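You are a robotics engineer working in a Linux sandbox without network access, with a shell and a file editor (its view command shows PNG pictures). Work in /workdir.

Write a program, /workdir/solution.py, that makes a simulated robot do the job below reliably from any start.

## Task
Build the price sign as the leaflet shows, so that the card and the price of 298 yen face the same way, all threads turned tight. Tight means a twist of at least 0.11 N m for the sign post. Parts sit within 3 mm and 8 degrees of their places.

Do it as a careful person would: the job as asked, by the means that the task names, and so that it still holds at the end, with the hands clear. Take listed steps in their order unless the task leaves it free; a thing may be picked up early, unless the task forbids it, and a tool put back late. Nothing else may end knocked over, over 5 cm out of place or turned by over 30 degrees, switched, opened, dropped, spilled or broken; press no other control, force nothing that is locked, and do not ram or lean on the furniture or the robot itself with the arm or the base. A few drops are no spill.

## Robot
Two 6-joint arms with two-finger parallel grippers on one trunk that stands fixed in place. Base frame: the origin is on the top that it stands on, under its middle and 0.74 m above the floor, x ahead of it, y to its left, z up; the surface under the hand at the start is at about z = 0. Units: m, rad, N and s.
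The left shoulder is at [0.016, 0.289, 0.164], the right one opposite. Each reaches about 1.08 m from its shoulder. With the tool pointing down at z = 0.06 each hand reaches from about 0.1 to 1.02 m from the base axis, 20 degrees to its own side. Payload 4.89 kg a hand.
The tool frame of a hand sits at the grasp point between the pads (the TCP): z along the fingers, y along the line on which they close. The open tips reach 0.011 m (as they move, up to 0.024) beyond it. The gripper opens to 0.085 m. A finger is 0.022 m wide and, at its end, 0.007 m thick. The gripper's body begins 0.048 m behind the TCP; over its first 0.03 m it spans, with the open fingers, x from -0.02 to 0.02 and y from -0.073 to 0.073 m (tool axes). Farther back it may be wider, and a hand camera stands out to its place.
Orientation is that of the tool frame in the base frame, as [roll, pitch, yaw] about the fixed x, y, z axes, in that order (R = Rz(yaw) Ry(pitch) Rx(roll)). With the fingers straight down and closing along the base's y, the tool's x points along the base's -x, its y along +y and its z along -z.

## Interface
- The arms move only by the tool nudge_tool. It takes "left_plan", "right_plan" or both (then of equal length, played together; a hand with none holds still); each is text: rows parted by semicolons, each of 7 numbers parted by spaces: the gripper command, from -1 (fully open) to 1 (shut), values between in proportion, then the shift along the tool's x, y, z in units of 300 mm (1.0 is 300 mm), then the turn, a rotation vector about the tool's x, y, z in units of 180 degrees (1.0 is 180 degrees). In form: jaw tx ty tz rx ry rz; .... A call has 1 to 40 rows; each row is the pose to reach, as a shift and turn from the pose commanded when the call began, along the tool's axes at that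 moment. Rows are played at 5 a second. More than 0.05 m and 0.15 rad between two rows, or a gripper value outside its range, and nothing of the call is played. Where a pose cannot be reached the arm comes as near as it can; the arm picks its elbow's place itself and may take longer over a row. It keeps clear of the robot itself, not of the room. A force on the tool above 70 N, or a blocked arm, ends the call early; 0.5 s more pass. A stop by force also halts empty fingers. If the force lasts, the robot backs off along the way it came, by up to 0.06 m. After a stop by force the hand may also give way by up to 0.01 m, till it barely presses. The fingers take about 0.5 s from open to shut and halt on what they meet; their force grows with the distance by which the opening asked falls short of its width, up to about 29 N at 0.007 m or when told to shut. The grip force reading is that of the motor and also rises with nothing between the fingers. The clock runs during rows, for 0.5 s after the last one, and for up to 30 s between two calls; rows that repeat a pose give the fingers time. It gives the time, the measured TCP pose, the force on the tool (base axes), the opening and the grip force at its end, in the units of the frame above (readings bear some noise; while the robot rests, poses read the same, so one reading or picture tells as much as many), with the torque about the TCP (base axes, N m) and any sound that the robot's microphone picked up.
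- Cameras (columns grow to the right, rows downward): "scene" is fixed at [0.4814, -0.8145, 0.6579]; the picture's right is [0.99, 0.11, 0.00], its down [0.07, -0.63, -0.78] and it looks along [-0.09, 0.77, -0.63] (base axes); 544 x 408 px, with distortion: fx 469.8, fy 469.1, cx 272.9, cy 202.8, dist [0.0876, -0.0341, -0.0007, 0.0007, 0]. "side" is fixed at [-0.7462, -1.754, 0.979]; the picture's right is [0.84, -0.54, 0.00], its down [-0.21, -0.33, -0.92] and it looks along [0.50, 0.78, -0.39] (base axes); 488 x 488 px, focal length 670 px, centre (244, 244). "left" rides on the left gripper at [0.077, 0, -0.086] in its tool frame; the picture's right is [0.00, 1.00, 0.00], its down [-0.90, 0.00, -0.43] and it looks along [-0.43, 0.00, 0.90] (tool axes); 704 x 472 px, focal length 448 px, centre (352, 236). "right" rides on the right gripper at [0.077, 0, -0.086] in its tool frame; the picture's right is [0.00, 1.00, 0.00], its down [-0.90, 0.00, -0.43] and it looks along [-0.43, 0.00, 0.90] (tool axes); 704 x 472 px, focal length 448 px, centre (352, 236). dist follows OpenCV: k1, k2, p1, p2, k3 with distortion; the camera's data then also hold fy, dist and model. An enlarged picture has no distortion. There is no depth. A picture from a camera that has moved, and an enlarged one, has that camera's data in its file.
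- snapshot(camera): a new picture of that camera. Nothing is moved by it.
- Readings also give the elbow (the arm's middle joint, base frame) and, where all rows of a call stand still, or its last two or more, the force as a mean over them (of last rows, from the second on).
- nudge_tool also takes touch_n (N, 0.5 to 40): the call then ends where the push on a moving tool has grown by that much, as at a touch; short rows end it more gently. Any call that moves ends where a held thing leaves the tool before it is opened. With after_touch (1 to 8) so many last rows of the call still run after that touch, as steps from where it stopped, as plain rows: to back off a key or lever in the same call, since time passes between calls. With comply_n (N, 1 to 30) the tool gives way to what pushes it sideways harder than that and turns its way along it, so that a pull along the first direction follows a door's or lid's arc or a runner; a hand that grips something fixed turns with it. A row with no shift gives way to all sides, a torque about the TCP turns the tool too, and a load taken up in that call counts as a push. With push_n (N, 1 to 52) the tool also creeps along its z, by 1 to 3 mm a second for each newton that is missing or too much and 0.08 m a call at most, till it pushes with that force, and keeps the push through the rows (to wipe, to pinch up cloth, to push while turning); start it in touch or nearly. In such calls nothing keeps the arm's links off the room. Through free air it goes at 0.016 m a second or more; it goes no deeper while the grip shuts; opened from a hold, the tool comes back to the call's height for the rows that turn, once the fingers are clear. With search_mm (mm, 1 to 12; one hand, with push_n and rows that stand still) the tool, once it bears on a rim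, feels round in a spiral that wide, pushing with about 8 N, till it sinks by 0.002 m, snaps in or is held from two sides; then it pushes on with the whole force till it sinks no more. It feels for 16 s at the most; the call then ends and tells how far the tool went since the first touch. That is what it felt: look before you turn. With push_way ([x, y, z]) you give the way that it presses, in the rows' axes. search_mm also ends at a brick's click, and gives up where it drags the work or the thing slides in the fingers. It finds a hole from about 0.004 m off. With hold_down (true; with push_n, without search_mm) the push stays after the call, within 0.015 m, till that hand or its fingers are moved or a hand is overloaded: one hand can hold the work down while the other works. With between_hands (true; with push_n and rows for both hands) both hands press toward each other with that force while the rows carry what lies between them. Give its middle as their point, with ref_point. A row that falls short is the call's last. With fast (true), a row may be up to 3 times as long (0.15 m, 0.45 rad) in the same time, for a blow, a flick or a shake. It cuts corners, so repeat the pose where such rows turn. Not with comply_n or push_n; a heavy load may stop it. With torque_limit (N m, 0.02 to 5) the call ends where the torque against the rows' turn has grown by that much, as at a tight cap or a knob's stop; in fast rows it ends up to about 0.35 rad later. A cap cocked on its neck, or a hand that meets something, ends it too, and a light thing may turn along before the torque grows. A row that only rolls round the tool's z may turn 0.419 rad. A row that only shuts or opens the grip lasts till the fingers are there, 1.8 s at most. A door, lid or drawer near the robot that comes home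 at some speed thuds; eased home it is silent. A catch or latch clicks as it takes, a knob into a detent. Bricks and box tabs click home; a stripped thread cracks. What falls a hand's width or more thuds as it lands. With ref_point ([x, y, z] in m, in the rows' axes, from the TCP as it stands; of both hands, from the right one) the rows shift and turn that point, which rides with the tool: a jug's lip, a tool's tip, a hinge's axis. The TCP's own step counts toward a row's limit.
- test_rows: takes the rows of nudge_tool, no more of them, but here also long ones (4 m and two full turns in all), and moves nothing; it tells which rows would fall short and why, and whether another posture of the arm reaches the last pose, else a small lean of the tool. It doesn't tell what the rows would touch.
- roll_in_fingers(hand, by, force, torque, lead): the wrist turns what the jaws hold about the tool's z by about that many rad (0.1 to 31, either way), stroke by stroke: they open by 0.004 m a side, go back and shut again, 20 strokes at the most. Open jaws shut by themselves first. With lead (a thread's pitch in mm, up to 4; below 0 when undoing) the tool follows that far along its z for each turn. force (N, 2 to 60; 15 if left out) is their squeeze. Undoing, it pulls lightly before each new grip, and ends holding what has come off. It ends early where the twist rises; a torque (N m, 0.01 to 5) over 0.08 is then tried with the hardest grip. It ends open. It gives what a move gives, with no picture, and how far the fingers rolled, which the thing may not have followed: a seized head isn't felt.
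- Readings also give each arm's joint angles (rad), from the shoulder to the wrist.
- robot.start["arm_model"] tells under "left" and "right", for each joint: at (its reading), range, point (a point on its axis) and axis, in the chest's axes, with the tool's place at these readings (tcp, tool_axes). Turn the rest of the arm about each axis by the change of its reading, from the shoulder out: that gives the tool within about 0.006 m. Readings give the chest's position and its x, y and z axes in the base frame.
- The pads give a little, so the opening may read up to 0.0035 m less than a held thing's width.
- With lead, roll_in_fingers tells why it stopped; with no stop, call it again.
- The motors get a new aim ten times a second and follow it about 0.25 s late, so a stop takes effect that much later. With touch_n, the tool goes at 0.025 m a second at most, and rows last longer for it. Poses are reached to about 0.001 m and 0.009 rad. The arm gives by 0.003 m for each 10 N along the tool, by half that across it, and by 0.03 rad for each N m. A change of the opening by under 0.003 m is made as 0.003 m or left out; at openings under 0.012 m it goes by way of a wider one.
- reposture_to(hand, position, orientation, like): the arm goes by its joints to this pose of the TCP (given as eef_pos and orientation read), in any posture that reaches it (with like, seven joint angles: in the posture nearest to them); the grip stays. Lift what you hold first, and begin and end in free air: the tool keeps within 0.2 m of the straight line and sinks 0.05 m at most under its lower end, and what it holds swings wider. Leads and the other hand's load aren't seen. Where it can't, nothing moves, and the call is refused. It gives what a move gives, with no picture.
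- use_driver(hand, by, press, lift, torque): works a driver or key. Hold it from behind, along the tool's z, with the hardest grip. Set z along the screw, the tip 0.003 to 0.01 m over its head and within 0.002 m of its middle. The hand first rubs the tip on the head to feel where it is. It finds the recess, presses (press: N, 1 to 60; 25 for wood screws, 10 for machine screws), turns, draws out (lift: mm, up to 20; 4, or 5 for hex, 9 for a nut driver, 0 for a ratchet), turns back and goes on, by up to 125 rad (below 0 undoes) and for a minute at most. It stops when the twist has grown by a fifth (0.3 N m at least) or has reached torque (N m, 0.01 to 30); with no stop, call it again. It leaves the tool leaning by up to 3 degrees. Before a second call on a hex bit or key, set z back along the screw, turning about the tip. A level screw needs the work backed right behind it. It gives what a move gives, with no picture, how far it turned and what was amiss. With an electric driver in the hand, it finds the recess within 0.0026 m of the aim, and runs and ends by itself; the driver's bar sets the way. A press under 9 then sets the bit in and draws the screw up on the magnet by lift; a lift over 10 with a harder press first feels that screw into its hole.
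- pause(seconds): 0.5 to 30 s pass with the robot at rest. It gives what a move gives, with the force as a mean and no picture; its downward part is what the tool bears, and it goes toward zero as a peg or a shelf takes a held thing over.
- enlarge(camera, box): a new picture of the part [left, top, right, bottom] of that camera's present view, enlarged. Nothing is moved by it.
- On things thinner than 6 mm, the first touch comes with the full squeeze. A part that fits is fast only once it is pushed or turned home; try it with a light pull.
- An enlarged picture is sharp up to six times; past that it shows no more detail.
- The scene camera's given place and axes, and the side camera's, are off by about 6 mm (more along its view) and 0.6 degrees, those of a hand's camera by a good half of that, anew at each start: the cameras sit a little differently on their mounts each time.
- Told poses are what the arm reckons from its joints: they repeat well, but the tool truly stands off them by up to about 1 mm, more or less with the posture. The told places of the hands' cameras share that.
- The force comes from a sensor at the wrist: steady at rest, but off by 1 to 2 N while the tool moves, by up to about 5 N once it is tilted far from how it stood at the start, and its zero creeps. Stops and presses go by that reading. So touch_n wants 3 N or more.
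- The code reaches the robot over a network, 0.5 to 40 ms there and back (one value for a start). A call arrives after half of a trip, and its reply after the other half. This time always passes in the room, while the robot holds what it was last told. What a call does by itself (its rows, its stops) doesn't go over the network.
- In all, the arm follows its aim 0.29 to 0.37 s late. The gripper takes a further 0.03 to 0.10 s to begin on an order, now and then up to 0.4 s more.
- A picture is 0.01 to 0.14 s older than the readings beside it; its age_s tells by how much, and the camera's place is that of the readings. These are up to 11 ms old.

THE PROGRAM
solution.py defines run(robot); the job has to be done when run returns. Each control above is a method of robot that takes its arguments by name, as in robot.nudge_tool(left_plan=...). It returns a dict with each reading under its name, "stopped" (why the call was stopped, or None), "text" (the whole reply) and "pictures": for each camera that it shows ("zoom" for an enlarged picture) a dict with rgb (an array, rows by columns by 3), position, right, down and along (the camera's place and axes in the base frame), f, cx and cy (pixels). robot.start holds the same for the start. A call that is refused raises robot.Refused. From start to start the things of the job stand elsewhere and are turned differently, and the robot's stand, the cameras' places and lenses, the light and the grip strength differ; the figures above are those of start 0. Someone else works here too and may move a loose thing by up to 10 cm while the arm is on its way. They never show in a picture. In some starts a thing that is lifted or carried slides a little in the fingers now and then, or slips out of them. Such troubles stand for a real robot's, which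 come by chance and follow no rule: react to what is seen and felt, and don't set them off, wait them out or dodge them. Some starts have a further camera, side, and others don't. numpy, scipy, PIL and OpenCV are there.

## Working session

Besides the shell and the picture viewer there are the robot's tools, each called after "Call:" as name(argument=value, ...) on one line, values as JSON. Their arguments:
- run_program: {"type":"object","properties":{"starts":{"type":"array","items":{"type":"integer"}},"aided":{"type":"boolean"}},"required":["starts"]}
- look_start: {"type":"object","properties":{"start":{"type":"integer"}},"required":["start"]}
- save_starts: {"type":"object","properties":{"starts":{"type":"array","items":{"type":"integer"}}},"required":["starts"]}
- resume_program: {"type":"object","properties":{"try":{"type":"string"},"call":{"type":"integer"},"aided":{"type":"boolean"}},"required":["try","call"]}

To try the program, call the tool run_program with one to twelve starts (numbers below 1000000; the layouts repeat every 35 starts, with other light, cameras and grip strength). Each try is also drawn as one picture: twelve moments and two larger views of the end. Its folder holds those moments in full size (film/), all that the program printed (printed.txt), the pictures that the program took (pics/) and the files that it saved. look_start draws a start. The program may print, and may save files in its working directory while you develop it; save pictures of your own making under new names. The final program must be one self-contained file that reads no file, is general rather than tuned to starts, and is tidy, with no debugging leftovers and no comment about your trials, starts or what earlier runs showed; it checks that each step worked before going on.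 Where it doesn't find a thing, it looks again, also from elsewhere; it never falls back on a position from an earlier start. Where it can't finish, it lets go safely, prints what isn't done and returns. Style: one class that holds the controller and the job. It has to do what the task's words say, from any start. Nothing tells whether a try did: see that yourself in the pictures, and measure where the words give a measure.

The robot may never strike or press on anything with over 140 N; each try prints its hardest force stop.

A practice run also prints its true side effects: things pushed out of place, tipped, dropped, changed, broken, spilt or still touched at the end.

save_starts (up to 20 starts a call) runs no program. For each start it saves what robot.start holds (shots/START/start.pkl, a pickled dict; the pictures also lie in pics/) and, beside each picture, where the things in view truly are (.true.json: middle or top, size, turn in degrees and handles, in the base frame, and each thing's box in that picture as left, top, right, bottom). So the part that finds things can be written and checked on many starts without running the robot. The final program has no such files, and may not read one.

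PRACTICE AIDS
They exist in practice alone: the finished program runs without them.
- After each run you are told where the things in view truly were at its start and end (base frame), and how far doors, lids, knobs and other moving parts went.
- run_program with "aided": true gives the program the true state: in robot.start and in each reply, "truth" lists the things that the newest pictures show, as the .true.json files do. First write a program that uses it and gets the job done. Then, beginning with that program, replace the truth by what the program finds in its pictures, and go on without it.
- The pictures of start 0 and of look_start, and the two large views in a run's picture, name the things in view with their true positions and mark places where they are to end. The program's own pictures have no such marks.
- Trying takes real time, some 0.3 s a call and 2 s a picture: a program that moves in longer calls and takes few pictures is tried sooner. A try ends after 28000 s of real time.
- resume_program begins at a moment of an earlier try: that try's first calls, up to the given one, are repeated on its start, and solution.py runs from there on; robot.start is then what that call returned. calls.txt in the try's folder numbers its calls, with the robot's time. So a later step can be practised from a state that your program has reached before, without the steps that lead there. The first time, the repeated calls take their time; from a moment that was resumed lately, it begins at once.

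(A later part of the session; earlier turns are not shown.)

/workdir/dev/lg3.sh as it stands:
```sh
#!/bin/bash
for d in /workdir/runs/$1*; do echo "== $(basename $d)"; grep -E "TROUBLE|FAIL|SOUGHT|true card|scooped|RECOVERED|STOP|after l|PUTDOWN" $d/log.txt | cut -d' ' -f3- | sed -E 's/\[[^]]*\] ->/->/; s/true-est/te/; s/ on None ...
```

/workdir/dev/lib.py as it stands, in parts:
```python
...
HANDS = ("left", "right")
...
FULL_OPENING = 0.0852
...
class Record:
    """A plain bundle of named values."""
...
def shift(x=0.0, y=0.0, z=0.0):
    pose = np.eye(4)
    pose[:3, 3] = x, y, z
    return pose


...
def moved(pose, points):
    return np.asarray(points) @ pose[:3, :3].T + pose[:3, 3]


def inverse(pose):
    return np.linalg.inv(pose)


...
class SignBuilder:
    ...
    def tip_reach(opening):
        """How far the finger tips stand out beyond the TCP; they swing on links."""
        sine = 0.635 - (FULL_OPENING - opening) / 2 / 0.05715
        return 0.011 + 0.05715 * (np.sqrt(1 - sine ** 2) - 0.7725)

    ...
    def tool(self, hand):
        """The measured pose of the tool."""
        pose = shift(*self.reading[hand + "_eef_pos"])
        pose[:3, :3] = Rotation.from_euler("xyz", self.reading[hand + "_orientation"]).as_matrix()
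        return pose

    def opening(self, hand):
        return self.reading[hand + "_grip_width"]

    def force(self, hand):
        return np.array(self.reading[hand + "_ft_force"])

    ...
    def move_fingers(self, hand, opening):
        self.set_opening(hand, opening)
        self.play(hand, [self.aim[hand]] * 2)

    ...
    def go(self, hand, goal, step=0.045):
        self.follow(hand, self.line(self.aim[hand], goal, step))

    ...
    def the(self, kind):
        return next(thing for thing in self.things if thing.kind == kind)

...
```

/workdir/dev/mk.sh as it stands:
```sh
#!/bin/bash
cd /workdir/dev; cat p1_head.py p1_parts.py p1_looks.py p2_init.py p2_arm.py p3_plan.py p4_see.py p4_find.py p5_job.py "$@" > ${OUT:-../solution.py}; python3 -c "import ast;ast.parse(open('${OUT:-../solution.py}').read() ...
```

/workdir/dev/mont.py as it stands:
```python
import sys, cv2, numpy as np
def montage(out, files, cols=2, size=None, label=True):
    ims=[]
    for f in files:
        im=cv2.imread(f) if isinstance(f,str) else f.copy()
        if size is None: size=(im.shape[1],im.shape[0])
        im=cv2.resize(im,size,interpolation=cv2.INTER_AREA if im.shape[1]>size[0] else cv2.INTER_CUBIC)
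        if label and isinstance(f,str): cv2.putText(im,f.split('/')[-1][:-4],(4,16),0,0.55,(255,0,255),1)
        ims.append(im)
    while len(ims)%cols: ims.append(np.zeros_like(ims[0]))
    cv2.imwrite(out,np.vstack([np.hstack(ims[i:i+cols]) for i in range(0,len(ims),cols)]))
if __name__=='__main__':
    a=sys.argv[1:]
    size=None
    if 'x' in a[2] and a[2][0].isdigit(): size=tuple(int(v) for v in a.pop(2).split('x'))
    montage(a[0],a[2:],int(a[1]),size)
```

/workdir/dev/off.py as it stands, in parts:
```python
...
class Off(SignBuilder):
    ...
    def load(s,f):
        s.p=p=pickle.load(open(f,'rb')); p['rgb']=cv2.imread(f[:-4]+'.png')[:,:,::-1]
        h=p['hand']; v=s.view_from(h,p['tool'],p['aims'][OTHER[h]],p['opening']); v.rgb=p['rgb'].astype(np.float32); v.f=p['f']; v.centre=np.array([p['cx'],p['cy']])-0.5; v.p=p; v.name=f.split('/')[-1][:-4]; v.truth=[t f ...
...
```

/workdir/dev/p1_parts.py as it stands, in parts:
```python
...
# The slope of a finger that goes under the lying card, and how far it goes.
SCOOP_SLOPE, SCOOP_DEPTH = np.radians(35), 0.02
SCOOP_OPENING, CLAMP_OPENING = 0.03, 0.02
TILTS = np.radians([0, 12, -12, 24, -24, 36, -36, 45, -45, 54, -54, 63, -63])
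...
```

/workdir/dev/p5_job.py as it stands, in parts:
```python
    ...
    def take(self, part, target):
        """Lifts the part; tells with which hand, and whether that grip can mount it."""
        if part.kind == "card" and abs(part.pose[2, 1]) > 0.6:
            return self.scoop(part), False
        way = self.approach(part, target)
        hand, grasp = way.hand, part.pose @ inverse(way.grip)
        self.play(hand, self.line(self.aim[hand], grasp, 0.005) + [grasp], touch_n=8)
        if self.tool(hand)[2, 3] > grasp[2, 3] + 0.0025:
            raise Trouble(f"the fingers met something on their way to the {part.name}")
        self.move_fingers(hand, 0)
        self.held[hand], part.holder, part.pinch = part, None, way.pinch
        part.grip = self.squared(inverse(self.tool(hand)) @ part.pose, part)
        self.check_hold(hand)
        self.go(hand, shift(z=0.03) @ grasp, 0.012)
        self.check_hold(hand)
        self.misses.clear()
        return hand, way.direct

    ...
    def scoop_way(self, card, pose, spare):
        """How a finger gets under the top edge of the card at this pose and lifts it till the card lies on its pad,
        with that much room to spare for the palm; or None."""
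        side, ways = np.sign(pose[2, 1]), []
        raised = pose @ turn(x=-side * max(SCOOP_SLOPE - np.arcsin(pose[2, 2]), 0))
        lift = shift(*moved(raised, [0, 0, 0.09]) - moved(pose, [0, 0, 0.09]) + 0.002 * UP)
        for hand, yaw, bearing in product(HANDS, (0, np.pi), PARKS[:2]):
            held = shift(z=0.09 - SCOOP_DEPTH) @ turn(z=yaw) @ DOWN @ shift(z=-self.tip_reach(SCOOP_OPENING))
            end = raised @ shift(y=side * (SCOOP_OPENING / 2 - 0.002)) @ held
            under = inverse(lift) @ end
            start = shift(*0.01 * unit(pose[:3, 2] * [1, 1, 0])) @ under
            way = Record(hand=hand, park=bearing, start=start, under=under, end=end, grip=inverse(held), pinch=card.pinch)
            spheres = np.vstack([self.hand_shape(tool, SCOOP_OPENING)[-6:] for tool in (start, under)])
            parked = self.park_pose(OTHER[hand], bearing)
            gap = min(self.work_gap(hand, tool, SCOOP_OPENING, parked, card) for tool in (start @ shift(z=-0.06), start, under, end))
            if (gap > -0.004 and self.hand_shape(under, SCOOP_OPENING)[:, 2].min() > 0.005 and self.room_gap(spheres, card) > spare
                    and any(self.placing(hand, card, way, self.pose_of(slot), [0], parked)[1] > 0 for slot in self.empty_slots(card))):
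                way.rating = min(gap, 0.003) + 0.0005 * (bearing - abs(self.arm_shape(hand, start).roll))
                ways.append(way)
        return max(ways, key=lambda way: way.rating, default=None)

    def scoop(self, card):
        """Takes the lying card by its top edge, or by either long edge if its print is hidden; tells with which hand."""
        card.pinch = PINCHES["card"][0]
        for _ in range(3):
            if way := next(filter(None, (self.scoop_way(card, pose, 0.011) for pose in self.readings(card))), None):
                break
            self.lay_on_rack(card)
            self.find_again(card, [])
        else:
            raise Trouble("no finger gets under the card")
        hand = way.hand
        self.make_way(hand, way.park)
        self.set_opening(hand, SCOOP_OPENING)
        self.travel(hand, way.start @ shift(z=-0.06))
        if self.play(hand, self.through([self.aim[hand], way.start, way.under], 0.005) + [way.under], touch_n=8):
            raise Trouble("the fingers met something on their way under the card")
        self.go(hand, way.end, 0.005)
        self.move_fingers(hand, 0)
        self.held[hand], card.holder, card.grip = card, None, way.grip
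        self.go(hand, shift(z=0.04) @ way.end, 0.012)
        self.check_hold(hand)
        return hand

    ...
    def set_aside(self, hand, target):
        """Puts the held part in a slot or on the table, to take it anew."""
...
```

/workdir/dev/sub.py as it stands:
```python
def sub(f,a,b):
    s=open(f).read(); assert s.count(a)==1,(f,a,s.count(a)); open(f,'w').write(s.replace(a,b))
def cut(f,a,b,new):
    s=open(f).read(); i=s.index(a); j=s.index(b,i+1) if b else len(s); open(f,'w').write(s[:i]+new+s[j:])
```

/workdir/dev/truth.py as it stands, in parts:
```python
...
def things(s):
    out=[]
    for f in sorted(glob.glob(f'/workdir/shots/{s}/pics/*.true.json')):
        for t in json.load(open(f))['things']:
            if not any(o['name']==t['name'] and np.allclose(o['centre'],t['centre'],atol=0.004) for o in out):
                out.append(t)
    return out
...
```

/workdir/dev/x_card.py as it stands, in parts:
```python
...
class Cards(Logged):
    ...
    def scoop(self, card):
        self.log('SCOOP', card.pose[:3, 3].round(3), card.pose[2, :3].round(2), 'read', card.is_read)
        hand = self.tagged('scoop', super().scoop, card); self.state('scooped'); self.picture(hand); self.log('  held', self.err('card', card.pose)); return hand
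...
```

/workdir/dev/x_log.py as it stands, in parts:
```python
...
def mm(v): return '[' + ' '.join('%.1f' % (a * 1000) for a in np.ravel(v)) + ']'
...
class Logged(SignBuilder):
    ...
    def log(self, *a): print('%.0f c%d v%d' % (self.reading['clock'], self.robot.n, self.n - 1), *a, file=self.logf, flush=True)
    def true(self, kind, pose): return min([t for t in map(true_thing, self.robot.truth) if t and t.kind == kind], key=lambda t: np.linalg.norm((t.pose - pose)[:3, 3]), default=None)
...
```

Call:
run_program(starts=[204,207,208,209,210,211], aided=true)

```text
start 204: the program ran to its end; ended at 759 s after 192 calls; force stops 0; side effects: none; picture: runs/033_start204/film.png
truly, at the start (base frame, m): spacer tube middle [0.145, -0.175, 0.026], turned -44.0 degrees; red end cap middle [0.198, -0.311, 0.013], turned -62.0 degrees; spacer tube middle [0.279, -0.266, 0.026], turned 6.0 degrees; red end cap middle [0.234, -0.378, 0.013], turned -24.0 degrees; black price rail middle [0.243, 0.103, 0.011], turned 89.0 degrees; red card rail middle [0.169, 0.033, 0.011], turned 93.0 degrees; yen tile middle [0.306, 0.41, 0.034], turned -89.0 degrees; eight tile middle [0.308, 0.31, 0.034], turned -89.0 degrees; two tile middle [0.309, 0.26, 0.034], turned -89.0 degrees; nine tile middle [0.31, 0.21, 0.034], turned -89.0 degrees; croquette card middle [0.427, 0.286, 0.051], turned -60.0 degrees; orange offer flag middle [0.395, -0.52, 0.033], turned -115.0 degrees; sign post middle [0.373, -0.206, 0.088], turned 104.0 degrees; sign post middle [0.392, -0.284, 0.088], turned 104.0 degrees; price sign leaflet middle [0.637, -0.187, 0.133], turned -83.0 degrees; peg block middle [0.382, -0.245, 0.012], turned -76.0 degrees
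truly, at the end (base frame, m): spacer tube middle [0.145, -0.175, 0.026], turned -44.0 degrees; red end cap middle [0.198, -0.311, 0.013], turned -62.0 degrees; spacer tube middle [0.279, -0.266, 0.026], turned 6.0 degrees; red end cap middle [0.234, -0.378, 0.013], turned -24.0 degrees; black price rail middle [0.243, 0.103, 0.011], turned 89.0 degrees; red card rail middle [0.169, 0.033, 0.011], turned 93.0 degrees; yen tile middle [0.306, 0.41, 0.034], turned -90.0 degrees; eight tile middle [0.307, 0.31, 0.034], turned -90.0 degrees; two tile middle [0.307, 0.26, 0.034], turned -90.0 degrees; nine tile middle [0.308, 0.21, 0.034], turned -90.0 degrees; croquette card middle [0.477, 0.417, 0.013], turned -2.0 degrees; orange offer flag middle [0.395, -0.52, 0.033], turned -115.0 degrees; sign post middle [0.373, -0.206, 0.088], turned 104.0 degrees; sign post middle [0.392, -0.284, 0.088], turned 104.0 degrees; tasting cup middle [0.344, -0.78, 0.025], turned 90.0 degrees; tasting cup middle [0.262, -0.78, 0.025], turned 90.0 degrees

start 207: the program ran to its end; ended at 769 s after 216 calls; force stops 0; side effects: none; picture: runs/033_start207/film.png
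truly, at the start (base frame, m): spacer tube middle [0.289, -0.06, 0.026], turned 27.0 degrees; red end cap middle [0.266, -0.204, 0.013], turned -84.0 degrees; spacer tube middle [0.261, 0.054, 0.026], turned -164.0 degrees; red end cap middle [0.215, 0.0, 0.013], turned 126.0 degrees; black price rail middle [0.078, 0.155, 0.011], turned 38.0 degrees; red card rail middle [0.153, -0.181, 0.011], turned 83.0 degrees; yen tile middle [0.282, 0.491, 0.034], turned -77.0 degrees; eight tile middle [0.304, 0.393, 0.034], turned -77.0 degrees; two tile middle [0.315, 0.344, 0.034], turned -77.0 degrees; nine tile middle [0.326, 0.296, 0.034], turned -77.0 degrees; croquette card middle [0.48, 0.432, 0.051], turned -75.0 degrees; orange offer flag middle [0.307, -0.297, 0.033], turned -77.0 degrees; sign post middle [0.437, -0.136, 0.088], turned 81.0 degrees; sign post middle [0.425, -0.215, 0.088], turned 81.0 degrees; price sign leaflet middle [0.634, -0.027, 0.133], turned -98.0 degrees; card rack middle [0.482, 0.432, 0.01], turned -75.0 degrees
truly, at the end (base frame, m): spacer tube middle [0.289, -0.06, 0.026], turned 27.0 degrees; red end cap middle [0.266, -0.204, 0.013], turned -84.0 degrees; spacer tube middle [0.261, 0.054, 0.026], turned -164.0 degrees; red end cap middle [0.215, 0.0, 0.013], turned 126.0 degrees; black price rail middle [0.078, 0.155, 0.011], turned 38.0 degrees; red card rail middle [0.153, -0.181, 0.011], turned 83.0 degrees; yen tile middle [0.282, 0.491, 0.034], turned -78.0 degrees; eight tile middle [0.303, 0.393, 0.034], turned -78.0 degrees; two tile middle [0.314, 0.344, 0.034], turned -78.0 degrees; nine tile middle [0.325, 0.295, 0.034], turned -78.0 degrees; croquette card middle [0.478, 0.396, 0.022], turned -78.0 degrees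; orange offer flag middle [0.307, -0.297, 0.033], turned -77.0 degrees; sign post middle [0.437, -0.136, 0.088], turned 81.0 degrees; sign post middle [0.425, -0.215, 0.088], turned 81.0 degrees; tasting cup middle [0.344, -0.68, 0.025], turned 90.0 degrees; clay teapot middle [0.193, -0.807, 0.032], turned 0.0 degrees

start 208: the program ran to its end; ended at 730 s after 127 calls; force stops 0; side effects: none; picture: runs/033_start208/film.png
truly, at the start (base frame, m): spacer tube middle [0.253, 0.051, 0.026], turned -77.0 degrees; red end cap middle [0.397, -0.105, 0.013], turned -92.0 degrees; spacer tube middle [0.397, -0.373, 0.026], turned 122.0 degrees; red end cap middle [0.193, -0.378, 0.013], turned -149.0 degrees; black price rail middle [0.136, 0.037, 0.011], turned 73.0 degrees; red card rail middle [0.245, -0.152, 0.011], turned -105.0 degrees; yen tile middle [0.246, 0.422, 0.034], turned -97.0 degrees; eight tile middle [0.234, 0.323, 0.034], turned -97.0 degrees; two tile middle [0.228, 0.273, 0.034], turned -97.0 degrees; nine tile middle [0.222, 0.224, 0.034], turned -97.0 degrees; croquette card middle [0.494, 0.236, 0.051], turned -62.0 degrees; orange offer flag middle [0.226, -0.317, 0.033], turned -113.0 degrees; sign post middle [0.346, -0.19, 0.088], turned 94.0 degrees; sign post middle [0.352, -0.269, 0.088], turned 94.0 degrees; price sign leaflet middle [0.597, -0.14, 0.133], turned -92.0 degrees; card rack middle [0.495, 0.236, 0.01], turned -62.0 degrees
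truly, at the end (base frame, m): spacer tube middle [0.253, 0.051, 0.026], turned -77.0 degrees; red end cap middle [0.397, -0.105, 0.013], turned -92.0 degrees; spacer tube middle [0.397, -0.373, 0.026], turned 122.0 degrees; red end cap middle [0.193, -0.378, 0.013], turned -149.0 degrees; black price rail middle [0.136, 0.037, 0.011], turned 73.0 degrees; red card rail middle [0.245, -0.152, 0.011], turned -105.0 degrees; yen tile middle [0.246, 0.422, 0.034], turned -97.0 degrees; eight tile middle [0.234, 0.323, 0.034], turned -97.0 degrees; two tile middle [0.228, 0.273, 0.034], turned -97.0 degrees; nine tile middle [0.222, 0.224, 0.034], turned -97.0 degrees; croquette card middle [0.44, 0.133, 0.009], turned -59.0 degrees; orange offer flag middle [0.226, -0.317, 0.033], turned -113.0 degrees; sign post middle [0.346, -0.19, 0.088], turned 94.0 degrees; sign post middle [0.352, -0.269, 0.088], turned 94.0 degrees; tasting cup middle [0.344, -0.73, 0.025], turned 90.0 degrees; tasting cup middle [0.262, -0.73, 0.025], turned 90.0 degrees

start 209: the program ran to its end; ended at 586 s after 161 calls; force stops 0; side effects: none; picture: runs/033_start209/film.png
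truly, at the start (base frame, m): spacer tube middle [0.114, -0.01, 0.026], turned -172.0 degrees; red end cap middle [0.298, -0.056, 0.013], turned 83.0 degrees; spacer tube middle [0.416, -0.315, 0.026], turned -115.0 degrees; red end cap middle [0.23, -0.235, 0.013], turned -45.0 degrees; black price rail middle [0.053, 0.191, 0.011], turned 9.0 degrees; red card rail middle [0.217, 0.106, 0.011], turned -97.0 degrees; yen tile middle [0.265, 0.497, 0.034], turned -85.0 degrees; eight tile middle [0.273, 0.398, 0.034], turned -85.0 degrees; two tile middle [0.277, 0.348, 0.034], turned -85.0 degrees; nine tile middle [0.281, 0.298, 0.034], turned -85.0 degrees; croquette card middle [0.4, 0.406, 0.051], turned -67.0 degrees; orange offer flag middle [0.368, -0.327, 0.033], turned -74.0 degrees; sign post middle [0.318, -0.124, 0.088], turned 89.0 degrees; sign post middle [0.317, -0.204, 0.088], turned 89.0 degrees; price sign leaflet middle [0.589, -0.09, 0.133], turned -90.0 degrees; card rack middle [0.401, 0.406, 0.01], turned -67.0 degrees
truly, at the end (base frame, m): spacer tube middle [0.114, -0.01, 0.026], turned -172.0 degrees; red end cap middle [0.298, -0.056, 0.013], turned 83.0 degrees; spacer tube middle [0.416, -0.315, 0.026], turned -115.0 degrees; black price rail middle [0.053, 0.191, 0.011], turned 9.0 degrees; red card rail middle [0.217, 0.106, 0.011], turned -97.0 degrees; yen tile middle [0.263, 0.497, 0.034], turned -85.0 degrees; eight tile middle [0.271, 0.397, 0.034], turned -85.0 degrees; two tile middle [0.275, 0.348, 0.034], turned -85.0 degrees; nine tile middle [0.279, 0.298, 0.034], turned -85.0 degrees; croquette card middle [0.418, 0.41, 0.022], turned -85.0 degrees; orange offer flag middle [0.368, -0.327, 0.033], turned -74.0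 degrees; sign post middle [0.318, -0.124, 0.088], turned 89.0 degrees; sign post middle [0.317, -0.204, 0.088], turned 89.0 degrees; tasting cup middle [0.294, -0.68, 0.025], turned 90.0 degrees; tasting cup middle [0.376, -0.68, 0.025], turned 90.0 degrees; clay teapot middle [0.143, -0.807, 0.032], turned 0.0 degrees

start 210: the program ran to its end; ended at 753 s after 156 calls; force stops 0; side effects: none; picture: runs/033_start210/film.png
truly, at the start (base frame, m): spacer tube middle [0.399, -0.116, 0.026], turned -67.0 degrees; red end cap middle [0.259, -0.307, 0.013], turned 79.0 degrees; spacer tube middle [0.276, -0.398, 0.026], turned -49.0 degrees; red end cap middle [0.441, -0.404, 0.013], turned 87.0 degrees; black price rail middle [0.102, 0.205, 0.011], turned -38.0 degrees; red card rail middle [0.159, -0.022, 0.011], turned -102.0 degrees; yen tile middle [0.288, 0.361, 0.034], turned -102.0 degrees; eight tile middle [0.267, 0.263, 0.034], turned -102.0 degrees; two tile middle [0.257, 0.214, 0.034], turned -102.0 degrees; nine tile middle [0.246, 0.165, 0.034], turned -102.0 degrees; croquette card middle [0.494, 0.186, 0.051], turned -94.0 degrees; orange offer flag middle [0.199, -0.269, 0.033], turned -168.0 degrees; sign post middle [0.376, -0.266, 0.088], turned 77.0 degrees; sign post middle [0.357, -0.343, 0.088], turned 77.0 degrees; price sign leaflet middle [0.603, -0.205, 0.133], turned -94.0 degrees; card rack middle [0.495, 0.186, 0.01], turned -94.0 degrees
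truly, at the end (base frame, m): spacer tube middle [0.399, -0.116, 0.026], turned -67.0 degrees; red end cap middle [0.259, -0.307, 0.013], turned 79.0 degrees; spacer tube middle [0.276, -0.398, 0.026], turned -49.0 degrees; red end cap middle [0.441, -0.404, 0.013], turned 87.0 degrees; black price rail middle [0.102, 0.205, 0.011], turned -38.0 degrees; red card rail middle [0.159, -0.022, 0.011], turned -102.0 degrees; two tile middle [0.257, 0.214, 0.034], turned -102.0 degrees; nine tile middle [0.246, 0.165, 0.034], turned -102.0 degrees; croquette card middle [0.346, 0.034, 0.014], turned -93.0 degrees; orange offer flag middle [0.199, -0.269, 0.033], turned -168.0 degrees; sign post middle [0.376, -0.266, 0.088], turned 77.0 degrees; sign post middle [0.357, -0.343, 0.088], turned 77.0 degrees; tasting cup middle [0.294, -0.83, 0.025], turned 90.0 degrees; tasting cup middle [0.376, -0.83, 0.025], turned 90.0 degrees; tasting cup middle [0.212, -0.83, 0.025], turned 90.0 degrees

start 211: the program ran to its end; ended at 911 s after 194 calls; force stops 0; side effects: none; picture: runs/033_start211/film.png
truly, at the start (base frame, m): spacer tube middle [0.141, -0.2, 0.026], turned -151.0 degrees; red end cap middle [0.122, 0.128, 0.013], turned 9.0 degrees; spacer tube middle [0.187, 0.076, 0.026], turned -74.0 degrees; red end cap middle [0.38, -0.367, 0.013], turned -15.0 degrees; black price rail middle [0.016, 0.214, 0.011], turned 72.0 degrees; red card rail middle [0.207, -0.197, 0.011], turned -89.0 degrees; yen tile middle [0.27, 0.527, 0.034], turned -102.0 degrees; eight tile middle [0.249, 0.429, 0.034], turned -102.0 degrees; two tile middle [0.238, 0.381, 0.034], turned -102.0 degrees; nine tile middle [0.228, 0.332, 0.034],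 turned -102.0 degrees; croquette card middle [0.502, 0.392, 0.051], turned -92.0 degrees; orange offer flag middle [0.349, -0.306, 0.033], turned 156.0 degrees; sign post middle [0.34, -0.088, 0.088], turned 83.0 degrees; sign post middle [0.33, -0.167, 0.088], turned 83.0 degrees; price sign leaflet middle [0.531, -0.1, 0.133], turned -88.0 degrees; card rack middle [0.503, 0.392, 0.01], turned -92.0 degrees
truly, at the end (base frame, m): red end cap middle [0.122, 0.128, 0.013], turned 9.0 degrees; spacer tube middle [0.187, 0.076, 0.026], turned -74.0 degrees; red end cap middle [0.38, -0.367, 0.013], turned -15.0 degrees; black price rail middle [0.016, 0.214, 0.011], turned 72.0 degrees; red card rail middle [0.207, -0.197, 0.011], turned -89.0 degrees; yen tile middle [0.27, 0.527, 0.034], turned -102.0 degrees; eight tile middle [0.249, 0.429, 0.034], turned -102.0 degrees; two tile middle [0.238, 0.381, 0.034], turned -102.0 degrees; nine tile middle [0.228, 0.332, 0.034], turned -102.0 degrees; croquette card middle [0.428, 0.398, 0.013], turned 98.0 degrees; orange offer flag middle [0.349, -0.306, 0.033], turned 156.0 degrees; sign post middle [0.34, -0.088, 0.088], turned 83.0 degrees; sign post middle [0.33, -0.167, 0.088], turned 83.0 degrees; tasting cup middle [0.294, -0.68, 0.025], turned 90.0 degrees; tasting cup middle [0.376, -0.68, 0.025], turned 90.0 degrees; tasting cup middle [0.212, -0.68, 0.025], turned 90.0 degrees
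```

```bash
cd /workdir/dev; W=130 N=17 ./lg3.sh 033; grep -h "  held" ../runs/033*/log.txt | cut -d' ' -f3- | head
```

```text
== 033_start204
v19 RECOVERED
v19 ! DROPPED row 11 from 0.18
v23 -> [0.304 0.142 0.022] up 0.00 te [-0.4 -1.0 -0.3] tilt 91
v24 after l [451.0 325.4 43.7] F[0, 2, 7] r [488.0 180.3 42] F[0, -1, -0]
v24 true card [0.387 0.171 0.023] 90
v28 -> [0.341 0.173 0.024] up -0.01 te [0.1 0.2 0.3] tilt 90
v29 scooped
v36 INSERT FAILED
v47 -> [0.475 0.372 0.016] up -0.07 te [0.3 -0.6 0.1] tilt 94
v48 ! the two hands find no way to lift the card
v50 -> [0.475 0.372 0.015] up -0.07 te [0.3 -0.9 0.3] tilt 94
v51 ! the two hands find no way to lift the card
v53 -> [0.475 0.372 0.016] up -0.07 te [0.4 -0.3 0.4] tilt 94
v54 ! the two hands find no way to lift the card
v56 -> [0.475 0.372 0.016] up -0.07 te [0.4 -0.2 0.3] tilt 94
v57 ! the two hands find no way to lift the card
v59 -> [0.475 0.372 0.016] up -0.07 te [0.4 -0.1 0] tilt 94
== 033_start207
v19 RECOVERED
v19 ! DROPPED row 8 from 0.15
v22 -> [0.385 0.354 0.004] up 0.19 te [0.4 -1.4 -0.6] tilt 79
v23 after l [461.7 469.3 44.1] F[-5, 7, 4] r [565.6 307.1 41.1] F[5, -8, 1]
v23 true card [0.513 0.388 0.024] 89
v25 -> [0.473 0.368 0.022] up -0.00 te [-0.5 0.3 -0.6] tilt 90
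v26 scooped
v34 RECOVERED
v34 ! DROPPED row 12 from 0.18
v37 -> [0.432 0.239 0.006] up 0.22 te [0.1 -0.2 0] tilt 77
v38 after l [494.5 449.3 43.8] F[-2, 4, 6] r [526.2 337.3 43.9] F[2, -3, 6]
v38 true card [0.42 0.278 0.009] 81
v41 -> [0.376 0.272 0.016] up -0.16 te [-0.4 0.1 -0.2] tilt 81
v42 after l [483.0 486.1 44.1] F[-3, 8, 7] r [532.5 299.6 41.8] F[1, -7, 1]
v42 true card [0.508 0.393 0.023] 90
v44 -> [0.464 0.386 0.023] up -0.01 te [-0.5 0.4 -0.4] tilt 90
v45 ! the card is not between the fingers
== 033_start208
v19 RECOVERED
v19 ! DROPPED row 7 from 0.16
v22 -> [0.402 0.11 0.012] up -0.10 te [-0.1 -1.7 -0.2] tilt 86
v23 ! the two hands find no way to lift the card
v26 -> [0.401 0.11 0.011] up -0.08 te [0.2 -1.5 0.1] tilt 86
v27 ! the two hands find no way to lift the card
v30 -> [0.401 0.11 0.012] up -0.08 te [0.4 -1.2 0.3] tilt 86
v31 ! the two hands find no way to lift the card
v34 -> [0.401 0.11 0.011] up -0.08 te [0.2 -1.4 0.3] tilt 86
v35 ! the two hands find no way to lift the card
v38 -> [0.401 0.11 0.011] up -0.08 te [0.5 -1.4 0.3] tilt 86
v39 ! the two hands find no way to lift the card
v42 -> [0.401 0.11 0.012] up -0.08 te [0.4 -1.2 0.1] tilt 86
v43 ! the two hands find no way to lift the card
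v46 -> [0.401 0.11 0.011] up -0.08 te [0.3 -1.1 0.2] tilt 86
v47 ! the two hands find no way to lift the card
v50 -> [0.401 0.11 0.011] up -0.08 te [0.2 -1.4 0.3] tilt 86
== 033_start209
v19 RECOVERED
v19 ! DROPPED row 7 from 0.15
v22 -> [0.276 0.381 0.022] up 0.00 te [0.2 0.0 0] tilt 90
v23 after l [410.7 508.5 44.1] F[-2, 9, 4] r [427.9 317.7 43.9] F[-1, -8, 6]
v23 true card [0.42 0.413 0.025] 90
v25 -> [0.375 0.401 0.023] up -0.01 te [-0.8 0.6 -0.1] tilt 90
v26 ! the card is not between the fingers
v28 -> [0.347 0.393 0.022] up 0.01 te [-0.1 0.4 -0.4] tilt 90
v29 after l [410.6 502.0 45] F[-2, 8, 2] r [427.3 311.1 45] F[0, -9, 3]
v29 true card [0.419 0.407 0.022] 90
v30 ! the right arm did not get there (out of reach)
v37 TROUBLE gave up the card could not be mounted
== 033_start210
v19 RECOVERED
v19 ! DROPPED row 13 from 0.19
v29 ! the foot is nowhere to be seen
v33 -> [0.258 0.006 0.018] up -0.00 te [0.5 -0.2 0.6] tilt 90
v34 after l [477.2 191.4 43.7] F[0, 3, 4] r [469.4 86.0 46.5] F[-0, -0, -1]
v34 true card [0.346 0.034 0.014] 75
v38 -> [0.302 0.035 0.025] up -0.26 te [-1.1 -0.8 0.4] tilt 75
v39 ! the two hands find no way to lift the card
v42 -> [0.302 0.036 0.026] up -0.26 te [-0.4 -0.1 0.6] tilt 75
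v43 ! the two hands find no way to lift the card
v45 -> [0.302 0.036 0.026] up -0.26 te [-0.4 -0.2 0.4] tilt 75
v46 ! the two hands find no way to lift the card
v48 -> [0.302 0.036 0.026] up -0.26 te [-0.2 0.5 0.3] tilt 75
v49 ! the two hands find no way to lift the card
v52 -> [0.302 0.035 0.025] up -0.26 te [-0.5 -0.4 0.5] tilt 75
v53 ! the two hands find no way to lift the card
v55 -> [0.302 0.036 0.025] up -0.26 te [0.1 -0.4 0.6] tilt 75
== 033_start211
v26 RECOVERED
v26 ! DROPPED row 9 from 0.16
v30 -> [0.342 0.28 0.013] up -0.14 te [1.0 -0.6 0.7] tilt 83
v31 after l [552.2 431.5 42.7] F[2, 7, 0] r [483.5 251.9 41.6] F[-2, -8, 0]
v31 true card [0.519 0.341 0.023] 91
v33 -> [0.477 0.361 0.022] up 0.00 te [-0.1 0.4 1.6] tilt 90
v34 scooped
v48 -> [0.383 0.392 0.004] up 0.20 te [0.9 0.3 1] tilt 101
v49 ! the two hands find no way to lift the card
v52 -> [0.383 0.393 0.004] up 0.20 te [1.3 0.3 0.9] tilt 101
v53 ! the two hands find no way to lift the card
v56 -> [0.383 0.392 0.004] up 0.19 te [0.9 -0.0 1.4] tilt 101
v57 ! the two hands find no way to lift the card
v60 -> [0.383 0.393 0.004] up 0.20 te [1.3 -0.0 1.5] tilt 101
v61 ! the two hands find no way to lift the card
v64 -> [0.383 0.392 0.005] up 0.19 te [1.0 0.5 1.5] tilt 101
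v65 ! the two hands find no way to lift the card
v30   held true-est [1.6 -7.6 -14.4] tilt 135
v27   held true-est [-0.5 -0.9 -7.4] tilt 56
v35   held true-est [-0.7 -1.0 -5.5] tilt 126
```

```bash
cd /workdir/dev; sed -n '/v23 SCOOP/,/v26 SEEK card/p' ../runs/033_start209/log.txt | cut -c1-150; grep -n "" ../runs/033_start209/calls.txt | sed -n '58,90p' | cut -d: -f2 | tr '\n' ';'; cat > x_state.py <<'EOF'
import base64
class Resumed(Logged):
    def restore(self):
        p = pickle.loads(base64.b64decode(STATE)); self.mounts, self.greys = p['mounts'], p['greys']
        self.things = [Record(**t) for t in p['things']]
        for t in self.things:
            t.pinch = Record(**t.pinch) if getattr(t, 'pinch', None) else None
            t.holder = next((x for x in self.things if x.name == t.holder), None) if t.holder else None
            t.home = None
        self.sign, self.headroom, self.busy = self.things[0], 0.12, p['busy']; self.rng = np.random.default_rng(1)
        self.the('card').home = Record(holder=self.the('card rack'), seat=shift(z=0.006), entry=0.014)
        self.jaw = {h: float(np.clip(1 - 2 * self.opening(h) / FULL_OPENING, -1, 1)) for h in HANDS}
    def spy(self, what, hand):
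        r = self.robot.r; s = r.snapshot(camera=hand); self.k = getattr(self, 'k', 0) + 1
        cv2.imwrite('s%02d.png' % self.k, s['pictures'][hand]['rgb'][:, :, ::-1].astype(np.uint8))
        self.robot.truth = s.get('truth') or []; t = self.true('card', self.the('card').pose); tool = self.tool(hand); o = self.opening(hand)
        tips = moved(tool, [(0, y, self.tip_reach(o)) for y in (-o / 2, o / 2)])
        self.log('  SPY', self.k, what, 'tips', mm(tips), 'F', self.force(hand).round(0), t and mm(t.centre), t and t.tilt)
EOF
cat > mkstate.py <<'EOF'
import sys,glob,pickle,base64
p=pickle.load(open(glob.glob('/workdir/runs/%s/v%03d_*.pkl'%(sys.argv[1],int(sys.argv[2])))[0],'rb'))
open('x_blob.py','w').write('STATE = %r\n'%base64.b64encode(pickle.dumps({k:p[k] for k in ('mounts','greys','things','busy')})).decode())
EOF
cat > x_diag.py <<'EOF'
class Diag(Resumed):
    def play(self, hand, poses, **o):
        if self.tag != 'scoop' or self.aim[hand][2, 3] > 0.15 or len(poses) < 3 and self.jaw[hand] < 1: return super().play(hand, poses, **o)
        self.spy('before', hand)
        for i in range(0, len(poses), 5):
            s = super().play(hand, poses[i:i + 5], **o)
            if self.aim[hand][2, 3] < 0.1 and i + 11 > len(poses): self.spy('rows %d/%d' % (i + 5, len(poses)), hand)
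            if s: return s
    def build(self):
        self.restore(); card = self.the('card'); self.scoop(card)
Logged = Diag
EOF
python3 mkstate.py 033_start209 26; ./mk.sh x_log.py x_drop.py x_card.py x_blob.py x_state.py x_diag.py
```

```text
156 c53 v23 SCOOP [0.276 0.381 0.022] [-0.  1.  0.] read False
156 c53 v23 LAY
156 c53 v23   carryplan 0s
180 c58 v23   before l [314.1 485.6 41.9] F[-1.0, -1.0, 0.0] o20.0 r [327.7 283.0 41.5] F[-0.0, 0.0, 0.0] o19.5
188 c59 v23   after l [410.7 508.5 44.1] F[-2.0, 9.0, 4.0] o20.5 r [427.9 317.7 43.9] F[-1.0, -8.0, 6.0] o19.5
188 c59 v23   text None
188 c59 v23   true card [0.42  0.413 0.025] 90
197 c65 v23   laid [0.419 0.413 0.022]
197 c65 v23 SEEK card
197 c65 v23 SEEKHOLDER card rack
207 c68 v24   confirm card rack NO 0.44/49 w0.00 doubt [2.0 0.1] [-0.0 -3.8] true-est [6.5 0.7 0.0] tilt 0
212 c70 v25   confirm card rack ok 0.96/93 w0.94 doubt [0.1 0.1] [7.1 -3.2] true-est [-0.6 0.1 0.0] tilt 0
212 c70 v25   sight 2 15s [('0.92/226', [0.375, 0.401, 0.023], np.float64(-0.01))]
212 c70 v25 SOUGHT card [0.374 0.409 0.022] -> [0.375 0.401 0.023] up -0.01 on None true-est [-0.8 0.6 -0.1] tilt 90
232 c72 v26 read 1.00/148 [0.0]
255 c79 v26 TROUBLE card: the card is not between the fingers
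259 c82 v26 SEEK card
58 179.6 s nudge_tool;59 187.9 s nudge_tool;60 187.9 s snapshot;61 189.8 s nudge_tool;62 190.7 s nudge_tool;63 192.5 s nudge_tool;64 193.5 s nudge_tool;65 195.1 s nudge_tool;66 196.7 s nudge_tool;67 203.1 s nudge_tool;68 206.9 s nudge_tool;69 206.9 s snapshot;70 212.2 s nudge_tool;71 212.2 s snapshot;72 231.6 s nudge_tool;73 231.6 s enlarge;74 238.1 s nudge_tool;75 239.1 s nudge_tool;76 243.7 s nudge_tool;77 248.1 s nudge_tool;78 251.7 s nudge_tool;79 252.8 s nudge_tool;80 254.8 s nudge_tool;81 256.0 s nudge_tool;82 257.2 s nudge_tool;83 259.0 s nudge_tool;84 268.4 s nudge_tool;85 268.4 s snapshot;86 285.3 s nudge_tool;87 286.3 s nudge_tool;88 286.3 s snapshot;89 303.7 s nudge_tool;90 303.7 s enlarge;
```

Call:
resume_program(try="033_start209", call=73, aided=true)

```text
start 209: the program ran to its end; ended at 260 s after 24 calls; force stops 0; side effects: none; picture: runs/034_start209/film.png
truly, at the start (base frame, m): spacer tube middle [0.114, -0.01, 0.026], turned -172.0 degrees; red end cap middle [0.298, -0.056, 0.013], turned 83.0 degrees; spacer tube middle [0.416, -0.315, 0.026], turned -115.0 degrees; red end cap middle [0.23, -0.235, 0.013], turned -45.0 degrees; black price rail middle [0.053, 0.191, 0.011], turned 9.0 degrees; red card rail middle [0.217, 0.106, 0.011], turned -97.0 degrees; yen tile middle [0.265, 0.497, 0.034], turned -85.0 degrees; eight tile middle [0.273, 0.398, 0.034], turned -85.0 degrees; two tile middle [0.277, 0.348, 0.034], turned -85.0 degrees; nine tile middle [0.281, 0.298, 0.034], turned -85.0 degrees; croquette card middle [0.4, 0.406, 0.051], turned -67.0 degrees; orange offer flag middle [0.368, -0.327, 0.033], turned -74.0 degrees; sign post middle [0.318, -0.124, 0.088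], turned 89.0 degrees; sign post middle [0.317, -0.204, 0.088], turned 89.0 degrees; price sign leaflet middle [0.589, -0.09, 0.133], turned -90.0 degrees; card rack middle [0.401, 0.406, 0.01], turned -67.0 degrees
truly, at the end (base frame, m): spacer tube middle [0.114, -0.01, 0.026], turned -172.0 degrees; red end cap middle [0.298, -0.056, 0.013], turned 83.0 degrees; spacer tube middle [0.416, -0.315, 0.026], turned -115.0 degrees; black price rail middle [0.053, 0.191, 0.011], turned 9.0 degrees; red card rail middle [0.217, 0.106, 0.011], turned -97.0 degrees; yen tile middle [0.263, 0.497, 0.034], turned -85.0 degrees; eight tile middle [0.271, 0.397, 0.034], turned -85.0 degrees; two tile middle [0.275, 0.348, 0.034], turned -85.0 degrees; nine tile middle [0.279, 0.298, 0.034], turned -85.0 degrees; croquette card middle [0.392, 0.399, 0.022], turned -80.0 degrees; orange offer flag middle [0.368, -0.327, 0.033], turned -74.0 degrees; sign post middle [0.318, -0.124, 0.088], turned 89.0 degrees; sign post middle [0.317, -0.204, 0.088], turned 89.0 degrees; card rack middle [0.402, 0.399, 0.01], turned -67.0 degrees; five tile middle [0.267, 0.447, 0.034], turned -85.0 degrees; tile rack middle [0.271, 0.397, 0.01], turned -85.0 degrees
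```

```bash
cd /workdir/dev; cut -d' ' -f4- ../runs/034_start209/log.txt | cut -c1-170; R=../runs/034_start209; rm -f m1.png; python3 mont.py m1.png 3 440x295 $(ls $R/s??.png | head -9)
```

```text
SCOOP [0.375 0.401 0.023] [ 0.   -1.   -0.01] read False
  SPY 1 before tips [507.1 413.5 41.0 490.1 411.8 65.6] F [-0. -2. -2.] [420.0 406.0 22.0] 90
  SPY 2 rows 15/19 tips [457.1 409.0 6.9 440.1 407.3 31.5] F [ 0. -2. -2.] [420.0 406.0 22.0] 90
  SPY 3 rows 20/19 tips [449.2 408.4 6.9 432.2 406.7 31.5] F [ 0. -2. -3.] [420.0 406.0 22.0] 90
  SPY 4 before tips [449.2 408.4 6.9 432.2 406.7 31.5] F [ 0. -2. -3.] [420.0 406.0 22.0] 90
  SPY 5 rows 10/15 tips [437.4 407.6 47.4 420.3 405.9 72.0] F [-0. -2. -3.] [392.0 399.0 22.0] 90
  SPY 6 rows 15/15 tips [433.1 407.0 60.6 416.1 405.3 85.2] F [-0. -2. -3.] [392.0 399.0 22.0] 90
  SPY 7 before tips [433.1 407.0 60.6 416.1 405.3 85.2] F [-0. -2. -3.] [392.0 399.0 22.0] 90
  SPY 8 rows 5/2 tips [424.4 406.1 72.6 424.4 406.1 72.6] F [-0. -2. -3.] [392.0 399.0 22.0] 90
  SPY 9 before tips [424.4 406.1 72.6 424.4 406.1 72.6] F [-0. -2. -3.] [392.0 399.0 22.0] 90
FAIL <run_path>.Trouble: the card is not between the fingers ['run 2033', 'build 2125', 'scoop 2069', 'tagged 1959', 'scoop 1543', 'check_hold 1450']
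```

View /workdir/dev/m1.png

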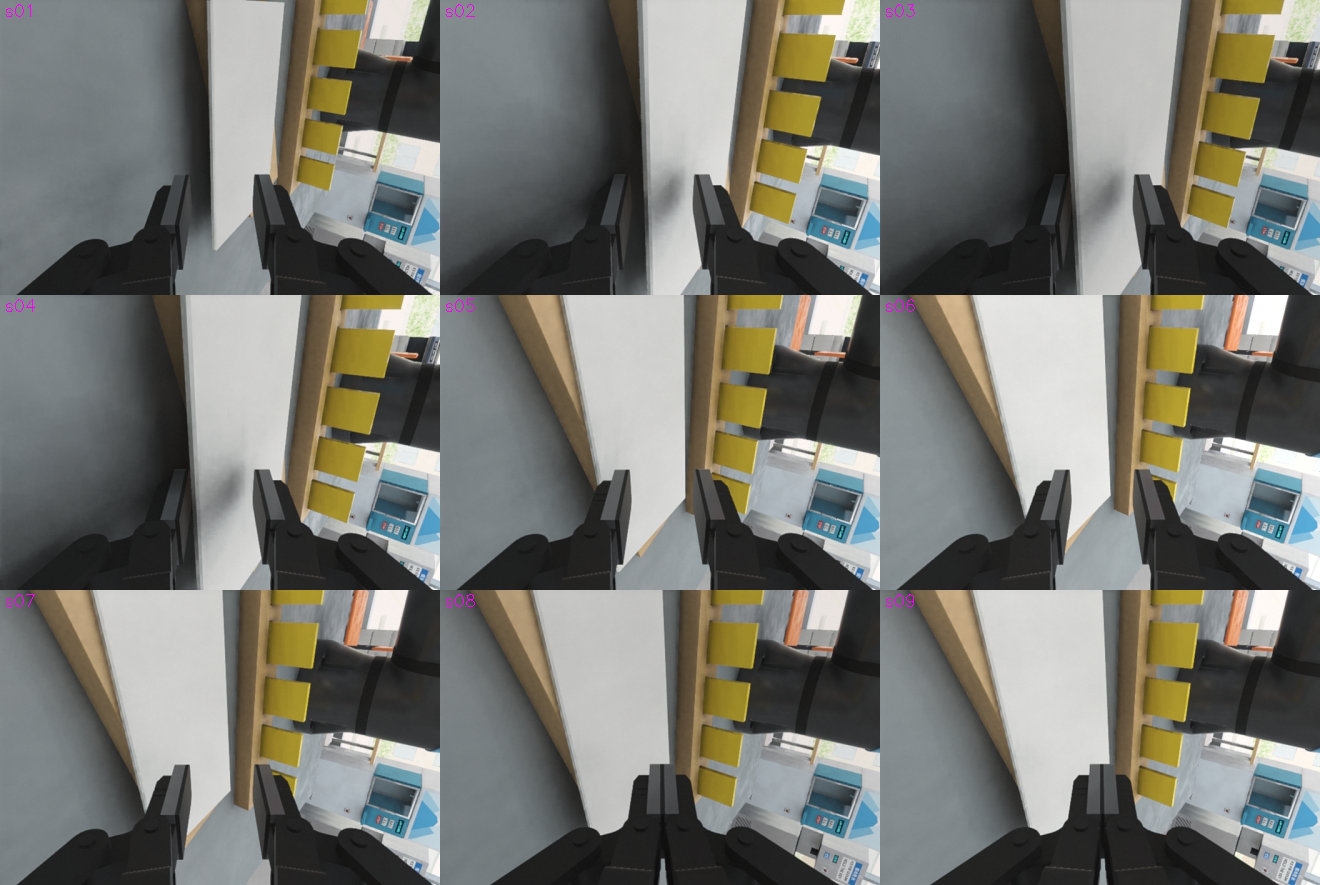

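```bash
cd /workdir/dev; cat > e5.py <<'EOF'
from sub import *
f='p5_job.py'
sub(f,'''        """How a finger gets under the top edge of the card at this pose and lifts it till the card lies on its pad,
        with that much room to spare for the palm; or None."""''','''        """How a finger gets under the top edge of the card at this pose and how the shut hand lifts that edge,
        with that much room to spare for the palm; or None."""''')
sub(f,'''            end = raised @ shift(y=side * (SCOOP_OPENING / 2 - 0.002)) @ held
            under = inverse(lift) @ end
''','''            end, under = raised @ held, inverse(lift) @ raised @ shift(y=side * (SCOOP_OPENING / 2 - 0.002)) @ held
''')
sub(f,'''        self.go(hand, way.end, 0.005)
        self.move_fingers(hand, 0)
''','''        self.move_fingers(hand, 0)
        self.go(hand, way.end, 0.01)
''')
sub('p1_parts.py','np.radians(35), 0.02','np.radians(32), 0.02')
sub('p1_parts.py','= 0.03, 0.02','= 0.023, 0.02')
sub('x_diag.py',"self.scoop(card)\n","h = self.scoop(card); self.spy('end', h); self.set_aside(h, None)\n")
EOF
python3 e5.py; ./mk.sh x_log.py x_drop.py x_card.py x_blob.py x_state.py x_diag.py
```

```text
(no output)
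```

Call:
resume_program(try="033_start209", call=73, aided=true)

```text
start 209: the program ran to its end; ended at 314 s after 48 calls; force stops 0; side effects: none; picture: runs/035_start209/film.png
truly, at the start (base frame, m): spacer tube middle [0.114, -0.01, 0.026], turned -172.0 degrees; red end cap middle [0.298, -0.056, 0.013], turned 83.0 degrees; spacer tube middle [0.416, -0.315, 0.026], turned -115.0 degrees; red end cap middle [0.23, -0.235, 0.013], turned -45.0 degrees; black price rail middle [0.053, 0.191, 0.011], turned 9.0 degrees; red card rail middle [0.217, 0.106, 0.011], turned -97.0 degrees; yen tile middle [0.265, 0.497, 0.034], turned -85.0 degrees; eight tile middle [0.273, 0.398, 0.034], turned -85.0 degrees; two tile middle [0.277, 0.348, 0.034], turned -85.0 degrees; nine tile middle [0.281, 0.298, 0.034], turned -85.0 degrees; croquette card middle [0.4, 0.406, 0.051], turned -67.0 degrees; orange offer flag middle [0.368, -0.327, 0.033], turned -74.0 degrees; sign post middle [0.318, -0.124, 0.088], turned 89.0 degrees; sign post middle [0.317, -0.204, 0.088], turned 89.0 degrees; price sign leaflet middle [0.589, -0.09, 0.133], turned -90.0 degrees; card rack middle [0.401, 0.406, 0.01], turned -67.0 degrees
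truly, at the end (base frame, m): spacer tube middle [0.416, -0.315, 0.026], turned -115.0 degrees; red end cap middle [0.23, -0.235, 0.013], turned -45.0 degrees; black price rail middle [0.053, 0.191, 0.011], turned 9.0 degrees; red card rail middle [0.217, 0.106, 0.011], turned -97.0 degrees; yen tile middle [0.263, 0.497, 0.034], turned -85.0 degrees; eight tile middle [0.271, 0.397, 0.034], turned -85.0 degrees; two tile middle [0.275, 0.348, 0.034], turned -85.0 degrees; nine tile middle [0.279, 0.298, 0.034], turned -85.0 degrees; croquette card middle [0.403, 0.398, 0.051], turned -68.0 degrees; orange offer flag middle [0.368, -0.327, 0.033], turned -74.0 degrees; sign post middle [0.317, -0.204, 0.088], turned 89.0 degrees; card rack middle [0.402, 0.399, 0.01], turned -68.0 degrees; five tile middle [0.267, 0.447, 0.034], turned -85.0 degrees; tile rack middle [0.271, 0.397, 0.01], turned -85.0 degrees; tasting cup middle [0.294, -0.68, 0.025], turned 90.0 degrees; tasting cup middle [0.376, -0.68, 0.025], turned 90.0 degrees
```

```bash
cd /workdir/dev; cut -d' ' -f4- ../runs/035_start209/log.txt | cut -c1-170 | head -50
```

```text
SCOOP [0.375 0.401 0.023] [ 0.   -1.   -0.01] read False
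  SPY 1 before tips [508.7 413.7 38.9 496.5 412.7 58.6] F [ 0. -2. -2.] [420.0 406.0 22.0] 90
  SPY 2 rows 15/19 tips [456.0 408.9 7.9 443.8 407.9 27.6] F [-0. -3. -2.] [420.0 406.0 22.0] 90
  SPY 3 rows 20/19 tips [448.8 407.7 7.8 436.6 406.7 27.5] F [ 0. -3. -3.] [420.0 406.0 22.0] 90
  SPY 4 before tips [448.8 407.7 7.8 436.6 406.7 27.5] F [ 0. -3. -3.] [420.0 406.0 22.0] 90
  SPY 5 rows 5/2 tips [445.7 407.2 13.9 438.6 406.5 26.0] F [ 0. -3.  4.] [419.0 406.0 24.0] 92
  SPY 6 before tips [445.7 407.2 13.9 438.6 406.5 26.0] F [ 0. -3.  4.] [419.0 406.0 24.0] 92
  SPY 7 rows 5/8 tips [435.5 406.4 49.1 432.8 406.2 53.7] F [-1. -3.  3.] [412.0 406.0 42.0] 116
  SPY 8 rows 10/8 tips [435.7 406.4 56.7 433.6 406.2 60.1] F [-0. -3. -2.] [415.0 406.0 46.0] 122
  SPY 9 before tips [435.7 406.4 56.7 433.6 406.2 60.1] F [-0. -3. -2.] [415.0 406.0 46.0] 122
  scooped l [453.9 408.8 111.8] F[-0.0, -3.0, -3.0] o4.0 r [320.5 -749.0 419.2] F[-0.0, 0.0, -0.0] o84.8
  held true-est [-0.9 0.5 1.2] tilt 122
  SPY 10 end tips [434.9 407.0 97.4 432.8 406.8 100.8] F [-0. -3. -3.] [414.0 406.0 86.0] 122
  confirm card rack NO 0.50/62 w0.00 doubt [2.0 0.1] [0.0 -0.1] true-est [-0.6 0.3 0.0] tilt 0
  confirm card rack ok 0.88/166 w0.75 doubt [0.2 0.1] [-0.3 0.1] 
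  confirm card rack NO 0.50/62 w0.00 doubt [2.0 0.1] [0.0 -0.3] true-est [-0.3 0.4 0.0] tilt 0
  side 0.68/204 [-2.2 1.2] 0.0deg true-est [0.8 0.4 0.3] tilt 180
  lowered 5 left -0.1 
read 0.95/186 0.97/182 [0.27]
DONE cpu 7
```

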